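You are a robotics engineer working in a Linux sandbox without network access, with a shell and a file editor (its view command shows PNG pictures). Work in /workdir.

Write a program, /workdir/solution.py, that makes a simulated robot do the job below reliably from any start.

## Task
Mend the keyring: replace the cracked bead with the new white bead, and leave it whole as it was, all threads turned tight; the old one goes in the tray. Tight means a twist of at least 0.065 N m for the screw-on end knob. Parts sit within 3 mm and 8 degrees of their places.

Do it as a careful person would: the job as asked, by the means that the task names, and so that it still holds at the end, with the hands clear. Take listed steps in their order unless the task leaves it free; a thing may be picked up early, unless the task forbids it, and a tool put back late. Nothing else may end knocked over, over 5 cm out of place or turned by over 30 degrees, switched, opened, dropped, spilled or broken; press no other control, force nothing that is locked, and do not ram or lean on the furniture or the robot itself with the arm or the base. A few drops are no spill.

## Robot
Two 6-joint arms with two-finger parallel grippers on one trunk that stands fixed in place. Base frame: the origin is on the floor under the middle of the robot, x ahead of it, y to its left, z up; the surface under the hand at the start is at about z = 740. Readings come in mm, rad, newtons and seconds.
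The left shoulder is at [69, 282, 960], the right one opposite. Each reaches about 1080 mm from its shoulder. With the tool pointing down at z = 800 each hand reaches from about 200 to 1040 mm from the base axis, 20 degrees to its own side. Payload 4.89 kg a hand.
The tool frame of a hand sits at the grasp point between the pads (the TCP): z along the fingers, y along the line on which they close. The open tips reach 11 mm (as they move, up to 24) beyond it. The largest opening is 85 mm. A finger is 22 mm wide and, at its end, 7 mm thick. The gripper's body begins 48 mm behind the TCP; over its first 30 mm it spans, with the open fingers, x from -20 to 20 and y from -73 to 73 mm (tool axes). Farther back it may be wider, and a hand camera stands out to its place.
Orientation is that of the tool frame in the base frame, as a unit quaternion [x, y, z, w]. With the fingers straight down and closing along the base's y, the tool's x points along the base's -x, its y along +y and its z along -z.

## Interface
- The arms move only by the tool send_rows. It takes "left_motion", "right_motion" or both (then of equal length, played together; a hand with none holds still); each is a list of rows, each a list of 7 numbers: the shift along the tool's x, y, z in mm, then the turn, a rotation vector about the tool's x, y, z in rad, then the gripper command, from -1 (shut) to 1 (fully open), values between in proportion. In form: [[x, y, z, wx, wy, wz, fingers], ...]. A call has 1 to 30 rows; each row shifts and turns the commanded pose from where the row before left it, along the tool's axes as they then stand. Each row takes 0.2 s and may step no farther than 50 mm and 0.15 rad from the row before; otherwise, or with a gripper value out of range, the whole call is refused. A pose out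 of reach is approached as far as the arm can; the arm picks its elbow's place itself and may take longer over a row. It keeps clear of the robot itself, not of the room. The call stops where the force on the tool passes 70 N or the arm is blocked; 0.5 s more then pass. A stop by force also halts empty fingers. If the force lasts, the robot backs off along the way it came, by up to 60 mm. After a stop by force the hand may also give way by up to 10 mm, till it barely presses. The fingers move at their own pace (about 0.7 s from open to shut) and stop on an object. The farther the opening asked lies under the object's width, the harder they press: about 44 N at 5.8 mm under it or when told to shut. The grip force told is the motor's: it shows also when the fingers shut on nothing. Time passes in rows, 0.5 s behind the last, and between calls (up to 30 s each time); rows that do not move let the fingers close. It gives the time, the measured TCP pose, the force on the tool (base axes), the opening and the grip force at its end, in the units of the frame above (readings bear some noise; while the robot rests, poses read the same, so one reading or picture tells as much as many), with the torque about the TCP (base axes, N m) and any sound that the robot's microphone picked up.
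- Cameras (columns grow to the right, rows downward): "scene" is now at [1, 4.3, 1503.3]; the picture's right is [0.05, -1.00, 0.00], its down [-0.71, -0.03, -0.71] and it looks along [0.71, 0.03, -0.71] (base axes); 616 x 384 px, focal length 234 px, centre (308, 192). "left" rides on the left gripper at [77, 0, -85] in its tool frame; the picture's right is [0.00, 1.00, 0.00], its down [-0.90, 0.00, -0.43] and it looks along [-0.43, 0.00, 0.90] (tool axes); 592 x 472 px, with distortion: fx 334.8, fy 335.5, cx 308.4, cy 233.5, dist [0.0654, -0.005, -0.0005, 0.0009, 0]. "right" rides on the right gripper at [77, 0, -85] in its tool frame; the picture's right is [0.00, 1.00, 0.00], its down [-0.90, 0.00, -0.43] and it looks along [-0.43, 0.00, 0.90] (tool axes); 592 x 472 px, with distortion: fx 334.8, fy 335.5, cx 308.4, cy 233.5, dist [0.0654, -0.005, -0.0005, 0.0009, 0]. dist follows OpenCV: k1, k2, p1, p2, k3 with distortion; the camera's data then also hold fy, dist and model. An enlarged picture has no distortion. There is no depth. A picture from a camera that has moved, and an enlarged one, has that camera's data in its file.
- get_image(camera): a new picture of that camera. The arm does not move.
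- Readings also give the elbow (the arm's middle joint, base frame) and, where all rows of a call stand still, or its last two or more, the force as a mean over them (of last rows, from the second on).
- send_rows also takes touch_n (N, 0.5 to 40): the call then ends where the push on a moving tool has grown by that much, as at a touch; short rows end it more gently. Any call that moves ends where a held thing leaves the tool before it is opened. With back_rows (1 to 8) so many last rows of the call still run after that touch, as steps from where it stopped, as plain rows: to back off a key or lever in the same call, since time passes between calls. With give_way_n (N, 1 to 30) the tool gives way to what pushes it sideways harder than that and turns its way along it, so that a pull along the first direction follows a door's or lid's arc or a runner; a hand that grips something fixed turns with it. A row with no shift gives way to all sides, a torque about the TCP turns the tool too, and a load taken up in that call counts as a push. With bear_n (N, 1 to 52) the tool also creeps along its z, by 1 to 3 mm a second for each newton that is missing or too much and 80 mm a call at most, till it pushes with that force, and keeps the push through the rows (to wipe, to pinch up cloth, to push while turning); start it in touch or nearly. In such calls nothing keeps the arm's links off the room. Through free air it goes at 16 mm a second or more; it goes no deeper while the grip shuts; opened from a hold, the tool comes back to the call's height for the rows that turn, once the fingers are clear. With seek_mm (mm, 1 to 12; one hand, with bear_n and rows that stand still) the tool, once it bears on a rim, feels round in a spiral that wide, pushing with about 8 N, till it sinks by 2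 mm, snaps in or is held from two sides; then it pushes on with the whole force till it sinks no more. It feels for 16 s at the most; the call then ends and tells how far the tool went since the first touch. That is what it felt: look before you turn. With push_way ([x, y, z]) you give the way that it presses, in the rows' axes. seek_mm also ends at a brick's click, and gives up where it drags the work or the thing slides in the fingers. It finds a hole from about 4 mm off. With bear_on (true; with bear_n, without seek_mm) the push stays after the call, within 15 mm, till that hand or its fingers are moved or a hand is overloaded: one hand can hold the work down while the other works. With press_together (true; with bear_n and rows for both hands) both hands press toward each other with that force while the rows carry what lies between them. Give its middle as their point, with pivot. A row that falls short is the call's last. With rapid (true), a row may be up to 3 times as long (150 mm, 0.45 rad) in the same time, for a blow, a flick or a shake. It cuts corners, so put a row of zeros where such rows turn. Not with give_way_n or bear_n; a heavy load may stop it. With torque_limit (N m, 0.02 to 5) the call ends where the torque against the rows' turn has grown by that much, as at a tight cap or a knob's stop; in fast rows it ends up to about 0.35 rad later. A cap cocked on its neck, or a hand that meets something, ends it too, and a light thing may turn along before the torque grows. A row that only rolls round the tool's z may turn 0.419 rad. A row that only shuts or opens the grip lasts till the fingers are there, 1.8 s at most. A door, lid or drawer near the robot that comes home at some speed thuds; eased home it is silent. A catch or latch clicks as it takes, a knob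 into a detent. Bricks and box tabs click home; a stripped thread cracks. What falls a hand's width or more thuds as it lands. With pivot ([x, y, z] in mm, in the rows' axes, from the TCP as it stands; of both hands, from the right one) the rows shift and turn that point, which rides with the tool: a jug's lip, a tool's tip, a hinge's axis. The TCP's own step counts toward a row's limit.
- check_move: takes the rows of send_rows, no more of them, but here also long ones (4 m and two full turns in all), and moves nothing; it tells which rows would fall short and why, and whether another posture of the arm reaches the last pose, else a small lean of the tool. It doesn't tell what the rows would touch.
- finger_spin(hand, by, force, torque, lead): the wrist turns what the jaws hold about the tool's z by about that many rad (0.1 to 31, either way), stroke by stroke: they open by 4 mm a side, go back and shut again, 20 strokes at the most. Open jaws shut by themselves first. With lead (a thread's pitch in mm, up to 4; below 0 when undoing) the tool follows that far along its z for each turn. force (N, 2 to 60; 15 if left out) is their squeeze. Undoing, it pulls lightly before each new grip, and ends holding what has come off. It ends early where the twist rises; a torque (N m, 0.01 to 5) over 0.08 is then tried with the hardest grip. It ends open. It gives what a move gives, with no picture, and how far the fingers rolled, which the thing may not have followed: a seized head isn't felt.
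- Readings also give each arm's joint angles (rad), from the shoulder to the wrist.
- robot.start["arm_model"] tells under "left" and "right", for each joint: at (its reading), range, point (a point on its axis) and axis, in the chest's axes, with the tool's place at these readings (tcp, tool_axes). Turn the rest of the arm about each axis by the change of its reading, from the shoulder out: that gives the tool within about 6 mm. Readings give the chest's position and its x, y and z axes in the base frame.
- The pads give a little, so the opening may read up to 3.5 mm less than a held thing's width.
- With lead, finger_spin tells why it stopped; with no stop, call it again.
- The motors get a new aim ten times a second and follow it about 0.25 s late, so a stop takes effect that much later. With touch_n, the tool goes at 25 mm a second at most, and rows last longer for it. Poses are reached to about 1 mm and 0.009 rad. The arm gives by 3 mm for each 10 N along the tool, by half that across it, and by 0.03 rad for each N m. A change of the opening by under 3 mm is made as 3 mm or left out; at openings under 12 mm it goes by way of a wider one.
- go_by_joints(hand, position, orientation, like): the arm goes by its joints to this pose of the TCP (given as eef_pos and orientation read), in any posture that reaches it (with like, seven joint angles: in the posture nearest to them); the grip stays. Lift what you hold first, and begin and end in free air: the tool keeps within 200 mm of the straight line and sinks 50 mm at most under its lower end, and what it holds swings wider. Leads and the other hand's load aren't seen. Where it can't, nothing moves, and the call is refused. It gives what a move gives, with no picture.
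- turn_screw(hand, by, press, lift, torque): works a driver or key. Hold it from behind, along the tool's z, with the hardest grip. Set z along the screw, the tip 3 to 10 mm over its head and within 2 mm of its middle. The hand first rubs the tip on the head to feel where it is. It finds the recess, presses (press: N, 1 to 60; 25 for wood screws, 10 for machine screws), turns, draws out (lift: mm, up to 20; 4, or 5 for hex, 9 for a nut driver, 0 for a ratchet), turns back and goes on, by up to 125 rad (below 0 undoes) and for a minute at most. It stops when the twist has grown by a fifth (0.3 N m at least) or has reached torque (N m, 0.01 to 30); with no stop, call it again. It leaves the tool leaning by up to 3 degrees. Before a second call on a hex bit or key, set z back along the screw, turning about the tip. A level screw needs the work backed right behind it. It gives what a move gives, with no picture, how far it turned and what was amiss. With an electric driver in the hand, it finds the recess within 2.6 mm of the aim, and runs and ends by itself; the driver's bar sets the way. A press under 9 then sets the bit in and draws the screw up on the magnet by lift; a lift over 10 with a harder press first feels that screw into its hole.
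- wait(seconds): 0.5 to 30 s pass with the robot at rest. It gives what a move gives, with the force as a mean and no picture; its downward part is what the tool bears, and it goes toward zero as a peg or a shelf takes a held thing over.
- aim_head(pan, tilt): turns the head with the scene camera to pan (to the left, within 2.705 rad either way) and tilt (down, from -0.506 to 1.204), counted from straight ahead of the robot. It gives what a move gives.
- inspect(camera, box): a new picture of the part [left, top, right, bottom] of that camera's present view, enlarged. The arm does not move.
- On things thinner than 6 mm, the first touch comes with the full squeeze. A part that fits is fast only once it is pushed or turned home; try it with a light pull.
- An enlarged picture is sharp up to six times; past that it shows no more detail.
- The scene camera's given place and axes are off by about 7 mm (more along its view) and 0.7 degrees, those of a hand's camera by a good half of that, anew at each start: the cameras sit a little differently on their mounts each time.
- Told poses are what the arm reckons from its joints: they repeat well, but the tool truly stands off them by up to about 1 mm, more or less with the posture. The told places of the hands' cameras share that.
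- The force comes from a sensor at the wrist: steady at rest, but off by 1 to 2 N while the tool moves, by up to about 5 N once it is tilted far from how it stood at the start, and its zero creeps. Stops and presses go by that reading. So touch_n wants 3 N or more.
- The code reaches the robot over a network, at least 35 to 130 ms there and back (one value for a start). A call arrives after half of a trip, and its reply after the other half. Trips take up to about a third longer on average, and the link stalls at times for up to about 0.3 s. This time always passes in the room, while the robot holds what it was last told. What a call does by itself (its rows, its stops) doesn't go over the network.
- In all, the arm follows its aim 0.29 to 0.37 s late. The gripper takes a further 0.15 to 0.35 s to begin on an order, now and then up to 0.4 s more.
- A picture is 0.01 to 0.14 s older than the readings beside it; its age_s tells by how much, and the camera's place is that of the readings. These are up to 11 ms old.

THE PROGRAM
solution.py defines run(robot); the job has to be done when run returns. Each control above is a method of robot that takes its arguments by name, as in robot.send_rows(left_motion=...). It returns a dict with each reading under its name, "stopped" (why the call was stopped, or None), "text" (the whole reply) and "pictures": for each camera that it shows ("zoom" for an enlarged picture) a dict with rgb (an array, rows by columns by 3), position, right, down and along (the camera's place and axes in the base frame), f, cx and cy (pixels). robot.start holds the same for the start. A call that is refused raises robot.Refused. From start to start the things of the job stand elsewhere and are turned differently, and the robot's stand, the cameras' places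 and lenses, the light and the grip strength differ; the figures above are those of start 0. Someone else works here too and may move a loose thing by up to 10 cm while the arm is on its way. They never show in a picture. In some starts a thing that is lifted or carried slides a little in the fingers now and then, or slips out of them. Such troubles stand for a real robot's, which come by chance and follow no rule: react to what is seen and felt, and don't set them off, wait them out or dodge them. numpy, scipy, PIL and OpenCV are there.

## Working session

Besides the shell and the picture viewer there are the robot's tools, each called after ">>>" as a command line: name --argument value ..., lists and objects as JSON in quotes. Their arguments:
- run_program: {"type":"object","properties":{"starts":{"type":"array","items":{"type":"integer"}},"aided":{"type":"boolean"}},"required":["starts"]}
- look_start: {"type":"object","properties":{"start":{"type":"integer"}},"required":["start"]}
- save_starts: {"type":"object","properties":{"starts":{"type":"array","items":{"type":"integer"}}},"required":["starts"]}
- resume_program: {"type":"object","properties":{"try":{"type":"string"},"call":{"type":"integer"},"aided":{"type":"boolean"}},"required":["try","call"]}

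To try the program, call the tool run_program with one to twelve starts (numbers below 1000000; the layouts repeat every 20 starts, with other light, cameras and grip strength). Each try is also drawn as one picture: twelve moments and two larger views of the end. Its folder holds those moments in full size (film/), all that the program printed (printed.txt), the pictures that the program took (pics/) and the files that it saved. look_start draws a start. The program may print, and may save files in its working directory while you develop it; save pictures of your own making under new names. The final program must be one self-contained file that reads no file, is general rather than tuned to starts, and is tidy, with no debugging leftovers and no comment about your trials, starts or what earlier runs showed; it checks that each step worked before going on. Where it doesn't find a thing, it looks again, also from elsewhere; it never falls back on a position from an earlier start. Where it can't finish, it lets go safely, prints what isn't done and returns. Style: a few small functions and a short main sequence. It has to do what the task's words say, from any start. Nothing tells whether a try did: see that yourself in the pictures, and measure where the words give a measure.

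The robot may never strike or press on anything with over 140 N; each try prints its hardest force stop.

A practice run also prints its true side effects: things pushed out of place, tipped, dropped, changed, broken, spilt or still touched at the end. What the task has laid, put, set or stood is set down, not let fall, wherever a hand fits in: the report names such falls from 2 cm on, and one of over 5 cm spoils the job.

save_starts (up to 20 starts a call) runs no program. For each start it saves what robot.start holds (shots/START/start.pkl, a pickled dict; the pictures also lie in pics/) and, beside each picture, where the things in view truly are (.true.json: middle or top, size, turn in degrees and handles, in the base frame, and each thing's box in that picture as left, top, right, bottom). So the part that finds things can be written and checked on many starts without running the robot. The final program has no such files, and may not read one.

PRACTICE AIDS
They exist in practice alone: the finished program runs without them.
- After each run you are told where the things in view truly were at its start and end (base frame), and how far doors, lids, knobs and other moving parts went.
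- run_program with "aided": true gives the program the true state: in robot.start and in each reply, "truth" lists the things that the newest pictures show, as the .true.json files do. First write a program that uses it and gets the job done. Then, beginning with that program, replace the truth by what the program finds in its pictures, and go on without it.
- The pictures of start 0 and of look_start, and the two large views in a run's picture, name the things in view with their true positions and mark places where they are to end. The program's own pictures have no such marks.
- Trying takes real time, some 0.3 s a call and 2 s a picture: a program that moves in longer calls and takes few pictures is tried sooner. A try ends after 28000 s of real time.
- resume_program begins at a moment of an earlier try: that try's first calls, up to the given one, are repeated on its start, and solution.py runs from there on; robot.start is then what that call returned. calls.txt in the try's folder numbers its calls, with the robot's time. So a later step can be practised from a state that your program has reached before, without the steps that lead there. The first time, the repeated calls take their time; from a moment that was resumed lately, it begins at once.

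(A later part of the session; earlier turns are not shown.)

View /workdir/pics/m.png

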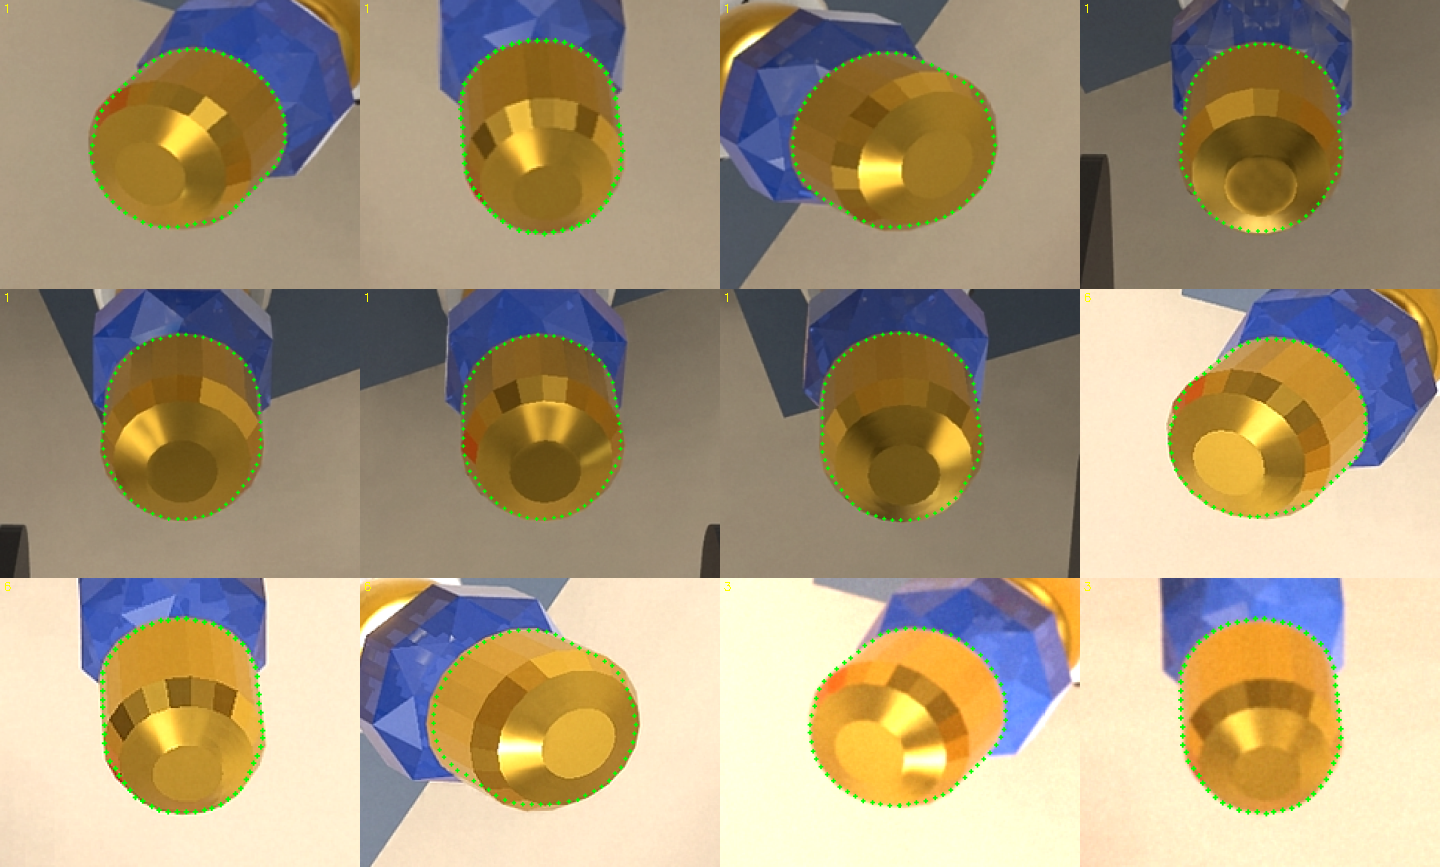

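```bash
cd /workdir && cat -n dev/core.py | sed -n 1,330p
```

```text
     1	"""Mend the keyring with one hand: unscrew the knob, stand the upper parts on the board, put the
     2	cracked bead in the tray, thread the white bead and the parts back on, and screw the knob tight.
     3	
     4	Lengths are in mm and angles in rad; places are in the base frame unless stated otherwise.
     5	"""
     6	from collections import namedtuple
     7	
     8	import cv2
     9	import numpy as np
    10	from scipy.optimize import least_squares
    11	from scipy.spatial.transform import Rotation
    12	
    13	UP = np.array([0.0, 0.0, 1.0])
    14	TABLE_Z = 740  # only for the first look; heights are then measured by sight and touch
    15	FINGER_ENDS = 23.7  # how far the nearly shut fingers reach beyond the TCP
    16	OPEN_GAP = 30
    17	STROKE = 5.6  # one roll of the wrist from end to end
    18	STROKE_LEAD = 0.45  # how far the knob travels on its thread in one stroke
    19	TIGHT_NM = 0.1  # the twist that the knob must withstand, with a margin over the 0.065 asked for
    20	KNOB_OVER_HOLDER, HOLDER_HEIGHT = 78.5, 32
    21	TRAY_WIDTH, TRAY_HEIGHT, TRAY_FLOOR = 75, 20, 4
    22	
    23	# Fingers, links, body and camera of the hand: middle and half size of each box, in the tool frame.
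    24	HAND_BOXES = np.array([[(0, 0, 0), (11, 24, 24)], [(0, 0, -20), (14, 36, 18)], [(0, 0, -40), (20, 52, 24)],
    25	                       [(0, 0, -80), (20, 68, 39)], [(0, 0, -160), (42, 42, 89)], [(73, 0, -95), (32, 23, 32)]])
    26	
    27	# Colours as tests on a pixel's blueness, greenness and lightness relative to the board (see tone).
    28	COLOURS = {
    29	    "gold": lambda blue, green, light: (blue < -0.45) & (green > 0.1),
    30	    "blue": lambda blue, green, light: blue > 0.65,
    31	    "white": lambda blue, green, light: (blue > 0.03) & (blue + light / 2 > 0.1) & (abs(green) < 0.1),
    32	    "slate": lambda blue, green, light: (blue > 0.2) & (light < -0.1),
    33	    "red": lambda blue, green, light: (blue < -0.6) & (green < -0.25),
    34	}
    35	
    36	
    37	def lathe(rings, sides=32, turn=0.0):
    38	    """Corner points of an upright round solid, given as rings of (radius, height)."""
    39	    t = turn + np.arange(sides) * 2 * np.pi / sides
    40	    return np.vstack([np.c_[r * np.cos(t), r * np.sin(t), np.full(sides, z)] for r, z in rings])
    41	
    42	
    43	BEAD_SHAPES = [lathe([(8.3, -8.5), (9.55, -5.5), (9.55, 5.5), (8.3, 8.5)])]
    44	RONDELLE_SHAPES = [lathe([(6.5, -4), (6.85, -2.5), (6.85, 2.5), (6.5, 4)])]
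    45	KNOB_SHAPES = [lathe([(6.8, -6.5), (7, -6), (7, 1.5), (5.9, 4.8), (3, 6.5)])]
    46	BICONE_SHAPES = [np.r_[lathe([(4, -9), (9.05, -2.8), (9.05, 2.8), (4, 9)], 8, turn),
    47	                       lathe([(6.8, -6.1), (6.8, 6.1)], 8, turn + np.pi / 8)] for turn in np.arange(8) * np.pi / 32]
    48	TIP_SHAPES = [lathe([(1.25, -4), (1.25, -1.25), (1.05, -0.6), (0.6, -0.15)])]
    49	
    50	# seat: height of the part's middle on the bar, from the bar's tip. bite: of its middle over the finger ends.
    51	Part = namedtuple("Part", "name colour shapes width height seat bite")
    52	KNOB = Part("end knob", "gold", KNOB_SHAPES, 14, 13, 0.5, 5.0)
    53	BICONE = Part("bicone", "blue", BICONE_SHAPES, 17, 18, -15.0, 6.0)
    54	RONDELLE = Part("rondelle", "gold", RONDELLE_SHAPES, 14, 8, -28.0, 3.0)
    55	CRACKED = Part("cracked bead", "white", BEAD_SHAPES, 19, 17, -40.5, 6.0)
    56	WHITE = CRACKED._replace(name="white bead")
    57	
    58	
    59	class Setback(Exception):
    60	    """A step did not work as expected."""
    61	
    62	
    63	def require(condition, complaint):
    64	    if not condition:
    65	        raise Setback(complaint)
    66	
    67	
    68	def at_height(place, z):
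    69	    return np.array([place[0], place[1], z])
    70	
    71	
    72	def apart(a, b):
    73	    """Level distance between places."""
    74	    return np.linalg.norm((a - b)[..., :2], axis=-1)
    75	
    76	
    77	def heading(start, end):
    78	    return np.arctan2(end[1] - start[1], end[0] - start[0])
    79	
    80	
    81	def hand_down(yaw=0.0, lean=0.0):
    82	    """Tool axes with the fingers down, turned by yaw and pointing away from the camera by lean."""
    83	    return Rotation.from_euler("yz", [-lean, yaw]).as_matrix() @ np.diag([-1.0, 1.0, -1.0])
    84	
    85	
    86	def clearance(tcp, axes, obstacles):
    87	    """Least distance between the hand in this pose and the obstacle points."""
    88	    local = (obstacles - tcp) @ axes
    89	    return min((abs(local - middle) - half).max(1).min() for middle, half in HAND_BOXES)
    90	
    91	
    92	def tone(rgb, blur=1.0):
    93	    """Blueness, greenness and lightness on a log scale, so that light and colour cast only add to them."""
    94	    r, g, b = cv2.split(np.log(cv2.GaussianBlur(np.float32(rgb), (0, 0), blur) + 8))
    95	    return np.dstack([b - r, g - (r + b) / 2, (r + g + b) / 3])
    96	
    97	
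    98	class View:
    99	    """An undistorted picture; mount is the error of the camera's told place and axes."""
   100	
   101	    def __init__(self, picture, mount=np.zeros(6)):
   102	        self.picture, self.rgb, self.f = picture, picture["rgb"], picture["f"]
   103	        self.centre = np.array([picture["cx"], picture["cy"]])
   104	        told = np.array([picture["right"], picture["down"], picture["along"]])
   105	        self.origin = picture["position"] + mount[:3] @ told
   106	        self.axes = Rotation.from_rotvec(mount[3:]).as_matrix() @ told
   107	
   108	    def project(self, points):
   109	        local = (points - self.origin) @ self.axes.T
   110	        return self.centre + self.f * local[..., :2] / local[..., 2:]
   111	
   112	    def on_plane(self, pixels, z):
   113	        rays = (pixels - self.centre) / self.f @ self.axes[:2] + self.axes[2]
   114	        return self.origin + rays * (z - self.origin[2]) / rays[..., 2:]
   115	
   116	    def scale(self, place):
   117	        """Pixels per mm at a place."""
   118	        return float(self.f / ((place - self.origin) @ self.axes[2]))
   119	
   120	    def mask(self, colour, board_tone):
   121	        return np.uint8(COLOURS[colour](*cv2.split(tone(self.rgb) - board_tone)))
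   122	
   123	    def tone_round(self, place, radius):
   124	        """The usual tone on a level circle round a place."""
   125	        ring = self.project(place + lathe([(radius, 0)], 200))
   126	        ring = ring[((ring > 0) & (ring < self.rgb.shape[1::-1])).all(1)].astype(int)
   127	        return np.median(tone(self.rgb)[ring[:, 1], ring[:, 0]], axis=0)
   128	
   129	    def patches(self, colour, board_tone, z, least, most):
   130	        """Corners of each level rectangle of a colour whose sides are between least and most."""
   131	        mask = cv2.morphologyEx(self.mask(colour, board_tone), cv2.MORPH_OPEN, np.ones((3, 3)))
   132	        contours = cv2.findContours(mask, cv2.RETR_EXTERNAL, cv2.CHAIN_APPROX_SIMPLE)[0]
   133	        boxes = [cv2.minAreaRect(np.float32(self.on_plane(c[:, 0], z)[:, :2])) for c in contours]
   134	        return [np.c_[cv2.boxPoints(b), np.full(4, z)] for b in boxes if least < min(b[1]) and max(b[1]) < most]
   135	
   136	    def past_fingers(self):
   137	        """The pixels of a hand camera's whole view that the fingers leave free."""
   138	        rows, columns = np.indices(self.rgb.shape[:2])
   139	        return rows - self.centre[1] < self.f * np.where(abs(columns - self.centre[0]) < 0.33 * self.f, 0.04, 0.22)
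   140	
   141	    def blobs(self, colour, board_tone, z):
   142	        """Places of the small blobs of a colour that stand out from the board."""
   143	        ground = tone(cv2.medianBlur(self.rgb, 71))
   144	        blue, green, light = cv2.split(ground - board_tone)
   145	        on_board = (blue < 0.15) & (abs(green) < 0.15) & (light > -0.9) & self.past_fingers()
   146	        mask = np.float32(self.mask(colour, ground))
   147	        size = 3 * self.scale(self.on_plane(self.centre, z))
   148	        score = (cv2.GaussianBlur(mask, (0, 0), size) - cv2.GaussianBlur(mask, (0, 0), 4 * size)) * on_board
   149	        places = []
   150	        while len(places) < 8 and score.max() > 0.35:
   151	            pixel = cv2.minMaxLoc(score)[3]
   152	            places.append(self.on_plane(np.array(pixel), z))
   153	            cv2.circle(score, pixel, int(4 * size), 0, -1)
   154	        return places
   155	
   156	    def clutter(self):
   157	        """The pixels that show anything but a plain surface."""
   158	        detail = np.linalg.norm(tone(self.rgb, 1.2) - tone(self.rgb, 3), axis=2)
   159	        return detail > max(0.03, 5 * np.median(detail[self.past_fingers()]))
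   160	
   161	    def outline(self, solid, count=64):
   162	        """Evenly spaced pixels on a convex solid's outline, and the outline's direction at each."""
   163	        hull = cv2.convexHull(np.float32(self.project(solid)))[:, 0]
   164	        sides = np.roll(hull, -1, 0) - hull
   165	        lengths = np.hypot(*sides.T)
   166	        ends = np.cumsum(lengths)
   167	        steps = (np.arange(count) + 0.5) / count * ends[-1]
   168	        k = np.searchsorted(ends, steps)
   169	        along = sides[k] / lengths[k, None]
   170	        return hull[k] + along * (steps - ends[k] + lengths[k])[:, None], along
   171	
   172	    def edges(self, scale):
   173	        """Structure tensor of the picture, scaled so that faint and strong edges both peak near 1."""
   174	        dy, dx = np.gradient(tone(self.rgb, max(1.0, 0.22 * scale)) * scale, axis=(0, 1))
   175	        tensor = np.dstack([(dy * dy).sum(2), -2 * (dx * dy).sum(2), (dx * dx).sum(2)])
   176	        power = tensor[..., 0] + tensor[..., 2] + 0.06 ** 2
   177	        crest = cv2.dilate(power, cv2.getStructuringElement(cv2.MORPH_ELLIPSE, (int(scale) | 1,) * 2))
   178	        return tensor / (power ** (5 / 6) * crest ** (1 / 6))[..., None]
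   179	
   180	    def match(self, shapes, place, reach):
   181	        """Slide a shape's outline over the edges near a place; give the best fit (0 to 1) and its pixel."""
   182	        scale, best = self.scale(place), (0.0, self.project(place))
   183	        edges = self.edges(scale)
   184	        for shape in shapes:
   185	            pixels, along = self.outline(shape + place)
   186	            if shapes is TIP_SHAPES:  # the bar runs on downward, so only its upper end has an outline
   187	                foot = self.project(place + UP * shape[:, 2].min())
   188	                upper = (pixels - foot) @ (self.project(place) - foot) > 0
   189	                pixels, along = pixels[upper], along[upper]
   190	            weights, shift = along[:, [0, 0, 1]] * along[:, [0, 1, 1]], np.zeros(2)
   191	            for span, step in ((reach, 0.3), (0.3, 0.04)):
   192	                shifts = shift + scale * np.mgrid[-span:span:step, -span:span:step].reshape(2, -1).T
   193	                samples = cv2.remap(edges, np.float32(shifts[:, None] + pixels), None, cv2.INTER_LINEAR)
   194	                fits = (np.einsum("spk,pk->sp", samples, weights) ** 3).mean(1)
   195	                shift = shifts[fits.argmax()]
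   196	            if fits.max() > best[0]:
   197	                best = fits.max(), self.project(place) + shift
   198	        return best
   199	
   200	
   201	class Arm:
   202	    """One arm with its gripper and camera. pos and axes are as measured, aim and aim_axes as commanded."""
   203	
   204	    def __init__(self, robot, side):
   205	        self.robot, self.side, self.mount = robot, side, np.zeros(6)
   206	        model, self.camera = robot.start["arm_model"][side], View(robot.start["pictures"][side])
   207	        self.base = robot.start["chest position"] + np.dot(model["point"][0], robot.start["chest axes"])
   208	        self.wrist_sense = np.sign(np.dot(model["axis"][-1], model["tool_axes"][2]))
   209	        self.read(robot.start)
   210	        self.home, self.home_axes = self.aim, self.aim_axes = self.pos, self.axes
   211	        self.opening = OPEN_GAP
   212	
   213	    def read(self, reply):
   214	        self.pos = np.array(reply[self.side + "_eef_pos"], float)
   215	        self.axes = Rotation.from_quat(reply[self.side + "_orientation"]).as_matrix()
   216	        self.gap = reply[self.side + "_finger_gap"]
   217	        self.wrist = self.wrist_sense * reply[self.side + "_joint angles"][-1]
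   218	
   219	    def motion(self, steps):
   220	        return {self.side + "_motion": [[*map(float, step), self.opening / 42.5 - 1] for step in steps]}
   221	
   222	    def send(self, steps, **limit):
   223	        """Play the steps; tell whether the limit on force or torque ended them."""
   224	        for first in range(0, len(steps), 30):
   225	            reply = self.robot.send_rows(**self.motion(steps[first:first + 30]), **limit)
   226	            self.read(reply)
   227	            if reply["stopped"]:
   228	                self.aim, self.aim_axes = self.pos, self.axes
   229	                require(limit and "asked" in reply["stopped"], reply["stopped"])
   230	                return True
   231	        return False
   232	
   233	    def steps_to(self, pos, axes, stride, swing=0.14):
   234	        shift, turn = pos - self.aim, Rotation.from_matrix(self.aim_axes.T @ axes).as_rotvec()
   235	        n = int(max(np.linalg.norm(shift) / stride, np.linalg.norm(turn) / swing)) + 1
   236	        return [np.r_[shift @ self.aim_axes @ Rotation.from_rotvec(turn * i / n).as_matrix(), turn] / n
   237	                for i in range(n)]
   238	
   239	    def go(self, pos, axes=None, stride=40, **limit):
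   240	        axes = self.aim_axes if axes is None else axes
   241	        steps = self.steps_to(pos, axes, stride)
   242	        self.aim, self.aim_axes = pos, axes
   243	        return self.send(steps, **limit)
   244	
   245	    def reaches(self, pos, axes):
   246	        """Whether the arm reaches a pose with a little to spare."""
   247	        spare = at_height(pos - self.base, 0) * 10 / apart(pos, self.base)
   248	        return "short" not in self.robot.check_move(**self.motion(self.steps_to(pos + spare, axes, 4000, 4)))["text"]
   249	
   250	    def descend(self, pos):
   251	        """Go down through what should be free air."""
   252	        require(not self.go(pos, stride=5, touch_n=5), "the hand met something on its way down")
   253	
   254	    def feel_down(self, z):
   255	        """Creep down to a height; tell whether a touch came first."""
   256	        return self.go(at_height(self.aim, z), stride=0.7, touch_n=3)
   257	
   258	    def roll_to(self, wrist, rate=0.4, **limit):
   259	        """Roll the wrist to an angle from the middle of its range, clockwise as seen from above."""
   260	        angle = wrist - self.wrist
   261	        n = int(abs(angle) / rate) + 1
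   262	        self.aim_axes = self.aim_axes @ Rotation.from_rotvec(UP * angle).as_matrix()
   263	        return self.send([[0, 0, 0, 0, 0, angle / n]] * n + [np.zeros(6)], **limit)
   264	
   265	    def grip(self, opening):
   266	        self.opening = opening
   267	        self.send(np.zeros((3, 6)))
   268	
   269	    def holds_something(self):
   270	        return self.opening < 20 and self.gap > self.opening + 1.5
   271	
   272	    def look(self, place=None, radius=22):
   273	        """The hand camera's whole view, or an enlarged one of a place."""
   274	        height, width = self.camera.rgb.shape[:2]
   275	        box = np.array([0, 0, width, height])
   276	        if place is not None:
   277	            as_at_start = self.home + self.home_axes @ ((place - self.pos) @ self.axes)
   278	            pixel, half = self.camera.project(as_at_start), max(40, radius * self.camera.scale(as_at_start))
   279	            pixel = np.clip(pixel, half, box[2:] - half)
   280	            box = np.r_[pixel - half, pixel + half]
   281	        reply = self.robot.inspect(camera=self.side, box=[int(edge) for edge in box])
   282	        return View(reply["pictures"]["zoom"], self.mount)
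   283	
   284	    def sight(self, shapes, place, reach, least=0.5):
   285	        """Where a shape is seen near a place and at its height, or None."""
   286	        view = self.look(place)
   287	        fit, pixel = view.match(shapes, place, reach)
   288	        return view.on_plane(pixel, place[2]) if fit > least else None
   289	
   290	
   291	class Bench:
   292	    """What is known of the things on the board, and the ways to look for them."""
   293	
   294	    def __init__(self, robot):
   295	        self.robot = robot
   296	        self.arms = [Arm(robot, "right"), Arm(robot, "left")]
   297	        self.arm = self.arms[0]
   298	        self.places = {}  # where each loose part was last seen
   299	        self.tip = self.holder = self.tray = self.board_z = self.board_tone = self.open_board = None
   300	
   301	    def travel(self, place, axes=hand_down(), over_tip=48):
   302	        """Go over a place, above everything on the board."""
   303	        z = self.tip[2] + over_tip
   304	        if self.arm.aim[2] < z - 1:
   305	            self.arm.go(at_height(self.arm.aim, min(z, self.tip[2] + 48)), stride=15)
   306	        self.arm.go(at_height(place, z), axes)
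   307	
   308	    def stow(self, arm):
   309	        arm.go(at_height(arm.aim, max(arm.aim[2], TABLE_Z + 320)))
   310	        arm.go(arm.base + [440, 0, 170], hand_down())
   311	
   312	    def lookouts(self):
   313	        """Bring the camera to three high places in turn, which together overlook the board."""
   314	        back = at_height(self.arm.base - self.tip, 0) / apart(self.arm.base, self.tip)
   315	        self.travel(self.tip + 130 * back, over_tip=185)
   316	        for wrist in (-1.5, 0, 1.5):
   317	            self.arm.roll_to(wrist)
   318	            yield
   319	
   320	    def spot_holder(self, view, near):
   321	        """Take the holder, and from it the bar, from a view if it shows there."""
   322	        patches = view.patches("slate", self.board_tone, self.board_z + HOLDER_HEIGHT, 42, 120)
   323	        patches = [corners for corners in patches if apart(corners.mean(0), near) < 200]
   324	        if patches:
   325	            self.holder = min(patches, key=lambda corners: apart(corners.mean(0), near))
   326	            self.tip = self.holder.mean(0) + UP * (KNOB_OVER_HOLDER - KNOB.seat)
   327	        return bool(patches)
   328	
   329	    def spot_from_head(self):
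   330	        """Find the red tray with the head camera, and the holder beside it."""
```

```bash
cd /workdir && cat -n dev/core.py | sed -n 330,700p
```

```text
   330	        """Find the red tray with the head camera, and the holder beside it."""
   331	        self.board_z = TABLE_Z
   332	        height, width = self.robot.start["pictures"]["scene"]["rgb"].shape[:2]
   333	        whole = np.array([0, 0, width, height])
   334	        for pan in (0, 0.6, -0.6):
   335	            self.robot.aim_head(pan=pan, tilt=0.8)
   336	            view = View(self.robot.inspect(camera="scene", box=whole.tolist())["pictures"]["zoom"])
   337	            for corners in view.patches("red", 0, TABLE_Z + TRAY_HEIGHT, 45, 110):
   338	                tray = corners.mean(0)
   339	                pixel, half = view.project(tray), 240 * view.scale(tray)
   340	                box = np.clip(np.r_[pixel - half, pixel + half], 0, whole[[2, 3, 2, 3]]).astype(int)
   341	                near = View(self.robot.inspect(camera="scene", box=box.tolist())["pictures"]["zoom"])
   342	                self.board_tone = near.tone_round(at_height(tray, TABLE_Z), 60)
   343	                if self.spot_holder(near, tray):
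   344	                    return
   345	        raise Setback("the tray and the keyring's holder are not in sight")
   346	
   347	    def find_holder(self):
   348	        for _ in self.lookouts():
   349	            view = self.arm.look()
   350	            self.board_tone = view.tone_round(at_height(self.tip, self.board_z), 80)
   351	            if self.spot_holder(view, self.tip):
   352	                return
   353	        raise Setback("the keyring's holder is not in sight")
   354	
   355	    def sight_knob(self, sightings, reach):
   356	        knob = self.tip + UP * KNOB.seat
   357	        view = self.arm.look(knob, 30)
   358	        fit, pixel = view.match(KNOB_SHAPES, knob, reach)
   359	        if fit > 0.55:
   360	            sightings.append((view.picture, pixel))
   361	
   362	    def calibrate(self, sightings, height_spread):
   363	        """Solve for the knob's place and the camera's mounting error from all sightings of the knob."""
   364	        guess = np.r_[self.tip + UP * KNOB.seat, np.zeros(6)]
   365	        spread = np.array([50, 50, height_spread, 3, 3, 5, 0.008, 0.008, 0.008])
   366	
   367	        def misses(x):
   368	            views = [(View(picture, x[3:]), pixel) for picture, pixel in sightings]
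   369	            return np.ravel([(view.project(x[:3]) - pixel) / view.scale(x[:3]) for view, pixel in views])
   370	
   371	        require(len(sightings) >= 2, "the end knob is not in sight")
   372	        x = least_squares(lambda x: np.r_[misses(x) / 0.2, (x - guess) / spread], guess, x_scale=spread).x
   373	        require(abs(misses(x)).max() < 1.5, "the sightings of the end knob disagree")
   374	        self.tip, self.arm.mount = x[:3] - UP * KNOB.seat, x[3:]
   375	
   376	    def find_keyring(self):
   377	        """Choose the arm that reaches the keyring, and measure the keyring's place with that arm."""
   378	        for arm in self.arms:
   379	            self.stow(arm)
   380	        self.spot_from_head()
   381	        for self.arm in self.arms:
   382	            self.find_holder()
   383	            sightings = []
   384	            for _ in self.lookouts():
   385	                self.sight_knob(sightings, 20)
   386	            self.calibrate(sightings, 10)
   387	            if self.arm.reaches(self.tip + UP * 55, hand_down()):
   388	                return self.measure_keyring(sightings)
   389	            self.stow(self.arm)
   390	        raise Setback("the keyring is out of reach")
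   391	
   392	    def measure_keyring(self, sightings):
   393	        """Sight the knob from all round, and touch its top."""
   394	        arm = self.arm
   395	        self.travel(self.tip, over_tip=55)
   396	        for wrist in (2.4, 0.8, -0.8, -2.4):
   397	            arm.roll_to(wrist)
   398	            self.sight_knob(sightings, 10)
   399	        self.calibrate(sightings, 10)
   400	        arm.roll_to(0)
   401	        arm.grip(0)
   402	        touch_over_tip = KNOB.seat + KNOB.height / 2 + FINGER_ENDS
   403	        arm.descend(self.tip + UP * (touch_over_tip + 12))
   404	        require(arm.feel_down(arm.aim[2] - 24), "the end knob is not felt where it is seen")
   405	        self.tip[2] = arm.pos[2] - touch_over_tip
   406	        self.calibrate(sightings, 0.01)
   407	        self.board_z = self.tip[2] + KNOB.seat - KNOB_OVER_HOLDER - HOLDER_HEIGHT
   408	        self.holder += at_height(self.tip, self.board_z + HOLDER_HEIGHT) - self.holder.mean(0)
   409	        self.travel(self.tip)
   410	        arm.grip(OPEN_GAP)
   411	
   412	    def sight_tip(self, axes=hand_down()):
   413	        """Hover over the bare bar and measure its tip anew, as the bar has play in its slot."""
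   414	        self.travel(self.tip - at_height(axes[:, 2] * FINGER_ENDS, 0), axes)
   415	        tip = self.arm.sight(TIP_SHAPES, self.tip, 4, 0.55)
   416	        if tip is None:
   417	            self.find_holder()
   418	            self.travel(self.tip, axes, over_tip=60)
   419	            tip = self.arm.sight(TIP_SHAPES, self.tip, 8, 0.55)
   420	        require(tip is not None, "the bar's tip is not in sight")
   421	        self.tip = tip
   422	
   423	    def sight_on_bar(self, part):
   424	        """Where the part is if it sits uppermost at its seat on the bar, or None."""
   425	        self.travel(self.tip)
   426	        seat = self.tip + UP * part.seat
   427	        place = self.arm.sight(part.shapes, seat, 5, 0.55)
   428	        return place if place is not None and apart(place, seat) < 3.5 else None
   429	
   430	    def identify(self, part, place):
   431	        """The part's exact place if it is what stands on the board near this place, or None."""
   432	        view = self.arm.look(place)
   433	        fit, pixel = view.match(part.shapes, place, 8)
   434	        rivals = [view.match(shapes, place, 8)[0] for shapes in (KNOB_SHAPES, RONDELLE_SHAPES, BEAD_SHAPES)]
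   435	        return view.on_plane(pixel, place[2]) if fit >= max(0.5, *rivals) else None
   436	
   437	    def spot_part(self, part):
   438	        """Look for a part on the board from where the camera is; tell whether it was found."""
   439	        view = self.arm.look()
   440	        last = self.places.get(part.name, self.tip)
   441	        blobs = view.blobs(part.colour, self.board_tone, self.board_z + part.height / 2)
   442	        keyring = view.on_plane(view.project(np.linspace(self.holder.mean(0), self.tip, 20)), self.board_z)
   443	        for blob in sorted(blobs, key=lambda blob: apart(blob, last)):
   444	            if apart(keyring, blob).min() > 15 and (self.tray is None or apart(blob, self.tray) > TRAY_WIDTH / 2):
   445	                place = self.identify(part, blob)
   446	                if place is not None:
   447	                    self.places[part.name] = place
   448	                    return view
   449	        return None
   450	
   451	    def find_part(self, part):
   452	        require(any(self.spot_part(part) for _ in self.lookouts()), f"the {part.name} is not in sight")
   453	
   454	    def find_tray(self):
   455	        for _ in self.lookouts():
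   456	            rim_z = self.board_z + TRAY_HEIGHT
   457	            for corners in self.arm.look().patches("red", self.board_tone, rim_z, TRAY_WIDTH - 10, TRAY_WIDTH + 20):
   458	                self.tray = at_height(corners.mean(0), self.board_z + TRAY_FLOOR)
   459	                return
   460	        raise Setback("the tray is not in sight")
   461	
   462	    def free_spot(self):
   463	        """A plain spot on the board near the holder, with room for the open fingers."""
   464	        self.travel(self.tip, self.arm.aim_axes)
   465	        view = self.arm.look()
   466	        grid = at_height(self.tip, self.board_z) + np.mgrid[-200:200, -200:200, 0:1].T[0]
   467	        plain = np.uint8(~view.clutter() & view.past_fingers())
   468	        plain = cv2.remap(plain, np.float32(view.project(grid)), None, cv2.INTER_NEAREST)
   469	        room = cv2.distanceTransform(plain * (apart(grid, self.tip) < 190), cv2.DIST_L2, 5)
   470	        _, labels, stats, _ = cv2.connectedComponentsWithStats(np.uint8(room > 10))
   471	        require(len(stats) > 1, "there is no free spot on the board")
   472	        board = labels == 1 + stats[1:, cv2.CC_STAT_AREA].argmax()
   473	        self.open_board = grid[board].mean(0)
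   474	        spots = grid[board & (room >= min(27, room[board].max()))]
   475	        return spots[apart(spots, self.open_board).argmin()]
   476	
   477	    def choose_pose(self, place, grasp, poses, clutter=np.empty((0, 3))):
   478	        """The first (yaw, lean) in reach that brings the grasp point to a place with the hand clear."""
   479	        rim = np.linspace(self.holder, np.roll(self.holder, 1, 0), 20).reshape(-1, 3)
   480	        keyring = self.tip + lathe([(10, -depth) for depth in range(0, 80, 8)], 8)
   481	        obstacles = np.r_[rim, keyring, clutter]
   482	        gaps = {pose: clearance(place - hand_down(*pose) @ grasp, hand_down(*pose), obstacles) for pose in poses}
   483	        for pose in sorted(poses, key=lambda pose: -min(gaps[pose], 5)):
   484	            axes = hand_down(*pose)
   485	            if self.arm.reaches(at_height(place - axes @ grasp, self.tip[2] + 48), axes):
   486	                return pose
   487	        raise Setback("the place is out of reach")
   488	
   489	
   490	class Mender(Bench):
   491	    """The steps of the job."""
   492	
   493	    def __init__(self, robot):
   494	        super().__init__(robot)
   495	        self.grasp = None  # middle of the held part, in the tool frame
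   496	        self.lean = 0.0  # the hand's lean at which the held part is upright
   497	
   498	    def close_on(self, part, place):
   499	        self.arm.grip(part.width - 4.5)
   500	        require(abs(self.arm.gap - part.width) < 2.5, f"the {part.name} is not between the fingers")
   501	        self.grasp = (place - self.arm.pos) @ self.arm.axes * [1, 0, 1]
   502	
   503	    def check_grasp(self, part):
   504	        """See that the part is still held; give how far it seems to have shifted, in the tool frame."""
   505	        require(self.arm.holds_something(), f"the {part.name} slipped from the fingers")
   506	        expected = self.arm.pos + self.arm.axes @ self.grasp
   507	        place = self.arm.sight(part.shapes, expected, 7, 0.35)
   508	        require(place is not None, f"the {part.name} has turned in the fingers")
   509	        return (place - expected) @ self.arm.axes
   510	
   511	    def lower(self, place):
   512	        """Lower the held part till it rests; give how far its middle then is over the place."""
   513	        tcp = place - self.arm.aim_axes @ self.grasp
   514	        if not self.arm.go(at_height(tcp, min(tcp[2] + 6, self.arm.aim[2])), stride=5, touch_n=4):
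   515	            self.arm.feel_down(tcp[2] - 6)
   516	        return self.arm.pos[2] - tcp[2]
   517	
   518	    def stroke(self, start, end, rise, **how):
   519	        """Take a new hold of the knob and turn it; give the angle at which a torque limit ended it, or None."""
   520	        self.arm.grip(23)
   521	        self.arm.roll_to(start)
   522	        self.arm.grip(0)
   523	        require(abs(self.arm.gap - KNOB.width) < 2.5, "the end knob is not between the fingers")
   524	        self.arm.go(self.arm.aim + UP * rise)
   525	        return abs(self.arm.wrist - start) if self.arm.roll_to(end, **how) else None
   526	
   527	    def unscrew(self):
   528	        """Undo the knob till it lifts off while the bicone under it stays down."""
   529	        arm = self.arm
   530	        self.travel(self.tip)
   531	        self.grasp, self.lean = UP * (FINGER_ENDS - KNOB.bite), 0.0
   532	        arm.descend(self.tip + UP * (KNOB.seat + self.grasp[2]))
   533	        for count in range(1, 15):
   534	            self.stroke(STROKE / 2, -STROKE / 2, 0.4 if count <= 8 else 0)
   535	            if count >= 8:
   536	                arm.go(arm.aim + UP * 14, stride=4)
   537	                if self.bicone_stayed():
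   538	                    return arm.roll_to(0)
   539	                arm.go(arm.aim - UP * 14, stride=2, touch_n=5)
   540	        raise Setback("the end knob does not come off")
   541	
   542	    def bicone_stayed(self):
   543	        seat = self.tip + UP * BICONE.seat
   544	        view = self.arm.look(seat)
   545	        column, row = view.project(seat + self.arm.axes[:, 0] * 4).astype(int)
   546	        half = int(2 * view.scale(seat))
   547	        return view.mask("blue", self.board_tone)[row - half:row + half, column - half:column + half].mean() > 0.4
   548	
   549	    def take(self, part):
   550	        """Take a part off the bar, or from the board if it has got there."""
   551	        if part.name in self.places:
   552	            return self.pick(part)
   553	        if part is KNOB:
   554	            return self.unscrew()
   555	        self.sight_tip()
   556	        place = self.sight_on_bar(part)
   557	        if place is None:
   558	            return self.pick(part)
   559	        tcp = place + UP * (FINGER_ENDS - part.bite)
   560	        self.arm.descend(tcp + UP * 5)
   561	        self.arm.feel_down(tcp[2])
   562	        self.lean = 0.0
   563	        self.close_on(part, place)
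   564	        self.arm.go(at_height(self.arm.aim, self.tip[2] + 48), stride=6)
   565	
   566	    def pick(self, part):
   567	        """Pick a part up from the board, looking again on the way in case it is moved."""
   568	        arm, grasp = self.arm, UP * (FINGER_ENDS - part.bite)
   569	        poses = [(yaw, lean) for lean in (0, 0.2, 0.4) for yaw in sorted(np.linspace(-1.5, 1.5, 11), key=abs)]
   570	        view = None
   571	        for search in (part.name not in self.places, True):
   572	            if search:
   573	                self.find_part(part)
   574	            self.travel(self.places[part.name], hand_down(*self.choose_pose(self.places[part.name], grasp, poses)))
   575	            view = self.spot_part(part)
   576	            if view:
   577	                break
   578	        require(view, f"the {part.name} does not stay in sight")
   579	        place = self.places[part.name]
   580	        clutter = view.on_plane(np.argwhere(view.clutter() & view.past_fingers())[:, ::-1], self.board_z + 8)
   581	        yaw, self.lean = self.choose_pose(place, grasp, poses, clutter[apart(clutter, place) > 20])
   582	        axes = hand_down(yaw, self.lean)
   583	        self.travel(place - axes @ grasp, axes)
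   584	        arm.descend(place - axes @ grasp + UP * 30)
   585	        seen = self.identify(part, place)
   586	        require(seen is not None and apart(seen, place) < 2.5, f"the {part.name} has moved")
   587	        self.places[part.name] = seen
   588	        tcp = seen - axes @ grasp
   589	        arm.descend(tcp + UP * 5)
   590	        require(arm.feel_down(tcp[2] - 9), "the board is not felt under the fingers")
   591	        arm.go(at_height(tcp, arm.pos[2] + 1 + part.height / 2 - part.bite), axes)
   592	        self.close_on(part, seen)
   593	
   594	    def set_aside(self, part):
   595	        """Stand the held part on a free spot of the board."""
   596	        place = self.free_spot() + UP * part.height / 2
   597	        yaws = sorted(np.linspace(-1.5, 1.5, 11), key=abs)
   598	        axes = hand_down(*self.choose_pose(place, self.grasp, [(yaw, self.lean) for yaw in yaws]))
   599	        self.places[part.name] = place
   600	        self.travel(place - axes @ self.grasp, axes)
   601	        require(self.arm.holds_something(), f"the {part.name} slipped from the fingers")
   602	        require(self.lower(place) < 4, f"something lies under the {part.name}")
   603	        self.arm.grip(OPEN_GAP)
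   604	        self.arm.go(self.arm.aim + UP * 30, axes, stride=10)
   605	        require(self.identify(part, place) is not None, f"the {part.name} does not stand on the board")
   606	
   607	    def remove(self, part):
   608	        if not self.arm.holds_something():
   609	            self.take(part)
   610	        self.set_aside(part)
   611	
   612	    def discard(self, part):
   613	        """Take a part off and set it down in the tray."""
   614	        if self.arm.holds_something():
   615	            self.set_aside(part)
   616	        self.find_tray()
   617	        self.take(part)
   618	        place = self.tray + UP * part.height / 2
   619	        yaws = heading(self.open_board, self.tray) + np.array([0, 0.2, 0.4, -0.2, 0.6, -0.4, -0.6])
   620	        axes = hand_down(*self.choose_pose(place, self.grasp, [(yaw, lean) for lean in np.arange(7) * 0.12 for yaw in yaws]))
   621	        self.travel(place - axes @ self.grasp, axes)
   622	        view = self.arm.look(self.tray, 80)
   623	        red = view.on_plane(np.argwhere(view.mask("red", self.board_tone))[:, ::-1], place[2])
   624	        require(len(red) > 500 and np.percentile(apart(red, self.tray), 90) < 0.8 * TRAY_WIDTH, "the tray has moved")
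   625	        require(self.arm.holds_something(), f"the {part.name} slipped from the fingers")
   626	        require(self.lower(place) < 10, f"the {part.name} does not reach the tray's floor")
   627	        self.arm.grip(OPEN_GAP)
   628	        self.arm.go(self.arm.aim + UP * 80, axes, stride=10)
   629	        require(self.tray_holds_bead(), f"the {part.name} is not in the tray")
   630	
   631	    def tray_holds_bead(self):
   632	        """Whether the tray's red has a hole as large as a bead."""
   633	        view = self.arm.look(self.tray, 55)
   634	        contours, family = cv2.findContours(view.mask("red", self.board_tone), cv2.RETR_CCOMP, cv2.CHAIN_APPROX_SIMPLE)
   635	        return any(family[0, i, 3] >= 0 and 150 < cv2.contourArea(contour) / view.scale(self.tray) ** 2 < 700
   636	                   for i, contour in enumerate(contours))
   637	
   638	    def thread(self, part):
   639	        """Bring the held part's hole over the bar's tip and slide it down to its seat."""
   640	        arm, axes = self.arm, hand_down(0, self.lean)
   641	        self.sight_tip(axes)
   642	        shift = self.check_grasp(part)
   643	        require(np.linalg.norm(shift) < 3.5, f"the {part.name} has slid in the fingers")
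   644	        self.grasp += shift * [0.5, 1, 0]  # along x, one view cannot tell a shift from a change of height
   645	        on_tip = self.tip + UP * part.height / 2 - axes @ self.grasp
   646	        for nudge in ((0, 0, 0), (1.5, 0, 0), (-1.5, 0, 0), (0, 1.5, 0), (0, -1.5, 0), (3, 0, 0), (-3, 0, 0)):
   647	            arm.go(on_tip + nudge + UP * 8, axes, stride=4)
   648	            rest_z = self.tip[2] + part.seat + (3 if part is KNOB else 0)
   649	            arm.feel_down(on_tip[2] - 6)
   650	            if arm.pos[2] < on_tip[2] - (2 if part is KNOB else 5):
   651	                break
   652	        else:
   653	            raise Setback(f"the {part.name} does not go onto the bar")
   654	        if part is not KNOB:
   655	            require(self.lower(at_height(self.tip + nudge, rest_z)) < 4, f"the {part.name} sticks on the bar")
   656	        arm.grip(OPEN_GAP)
   657	
   658	    def refit(self, part):
   659	        if self.arm.holds_something():
   660	            self.set_aside(part)
   661	        self.pick(part)
   662	        self.thread(part)
   663	        require(self.sight_on_bar(part) is not None, f"the {part.name} is not at its seat")
   664	
   665	    def tighten(self):
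   666	        """Screw the knob down till a fresh hold meets the full twist almost at once."""
   667	        arm = self.arm
   668	        seat_z = self.tip[2] + KNOB.seat + FINGER_ENDS - KNOB.bite
   669	        self.travel(self.tip)
   670	        arm.descend(at_height(self.tip, seat_z + 3))
   671	        stop = None
   672	        for _ in range(20):
   673	            if stop is None:
   674	                rise = -STROKE_LEAD if arm.aim[2] > seat_z - 0.5 else 0
   675	                stop = self.stroke(-STROKE / 2, STROKE / 2, rise, torque_limit=0.07)
   676	            else:
   677	                stop = self.stroke(-1.1, 1.1, 0, rate=0.08, torque_limit=TIGHT_NM)
   678	                if stop is not None and stop < 0.45:
   679	                    break
   680	        else:
   681	            raise Setback("the end knob does not come tight")
   682	        arm.grip(OPEN_GAP)
   683	        arm.go(arm.aim + UP * 20, stride=5)
   684	        require(self.sight_on_bar(KNOB) is not None, "the end knob is not at its seat")
   685	
   686	    def withdraw(self):
   687	        """Let go of what is held where it is borne, and take the hand clear."""
   688	        if self.arm.holds_something():
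   689	            self.arm.go(at_height(self.arm.aim, self.board_z + FINGER_ENDS), stride=3, touch_n=4)
   690	        self.arm.grip(OPEN_GAP)
   691	        if self.tip is not None:
   692	            next(self.lookouts())
   693	
   694	
   695	def persist(step, *parts, tries=5):
   696	    """Do a step, beginning it anew after each setback."""
   697	    for left in reversed(range(tries)):
   698	        try:
   699	            return step(*parts)
   700	        except Setback as setback:
```

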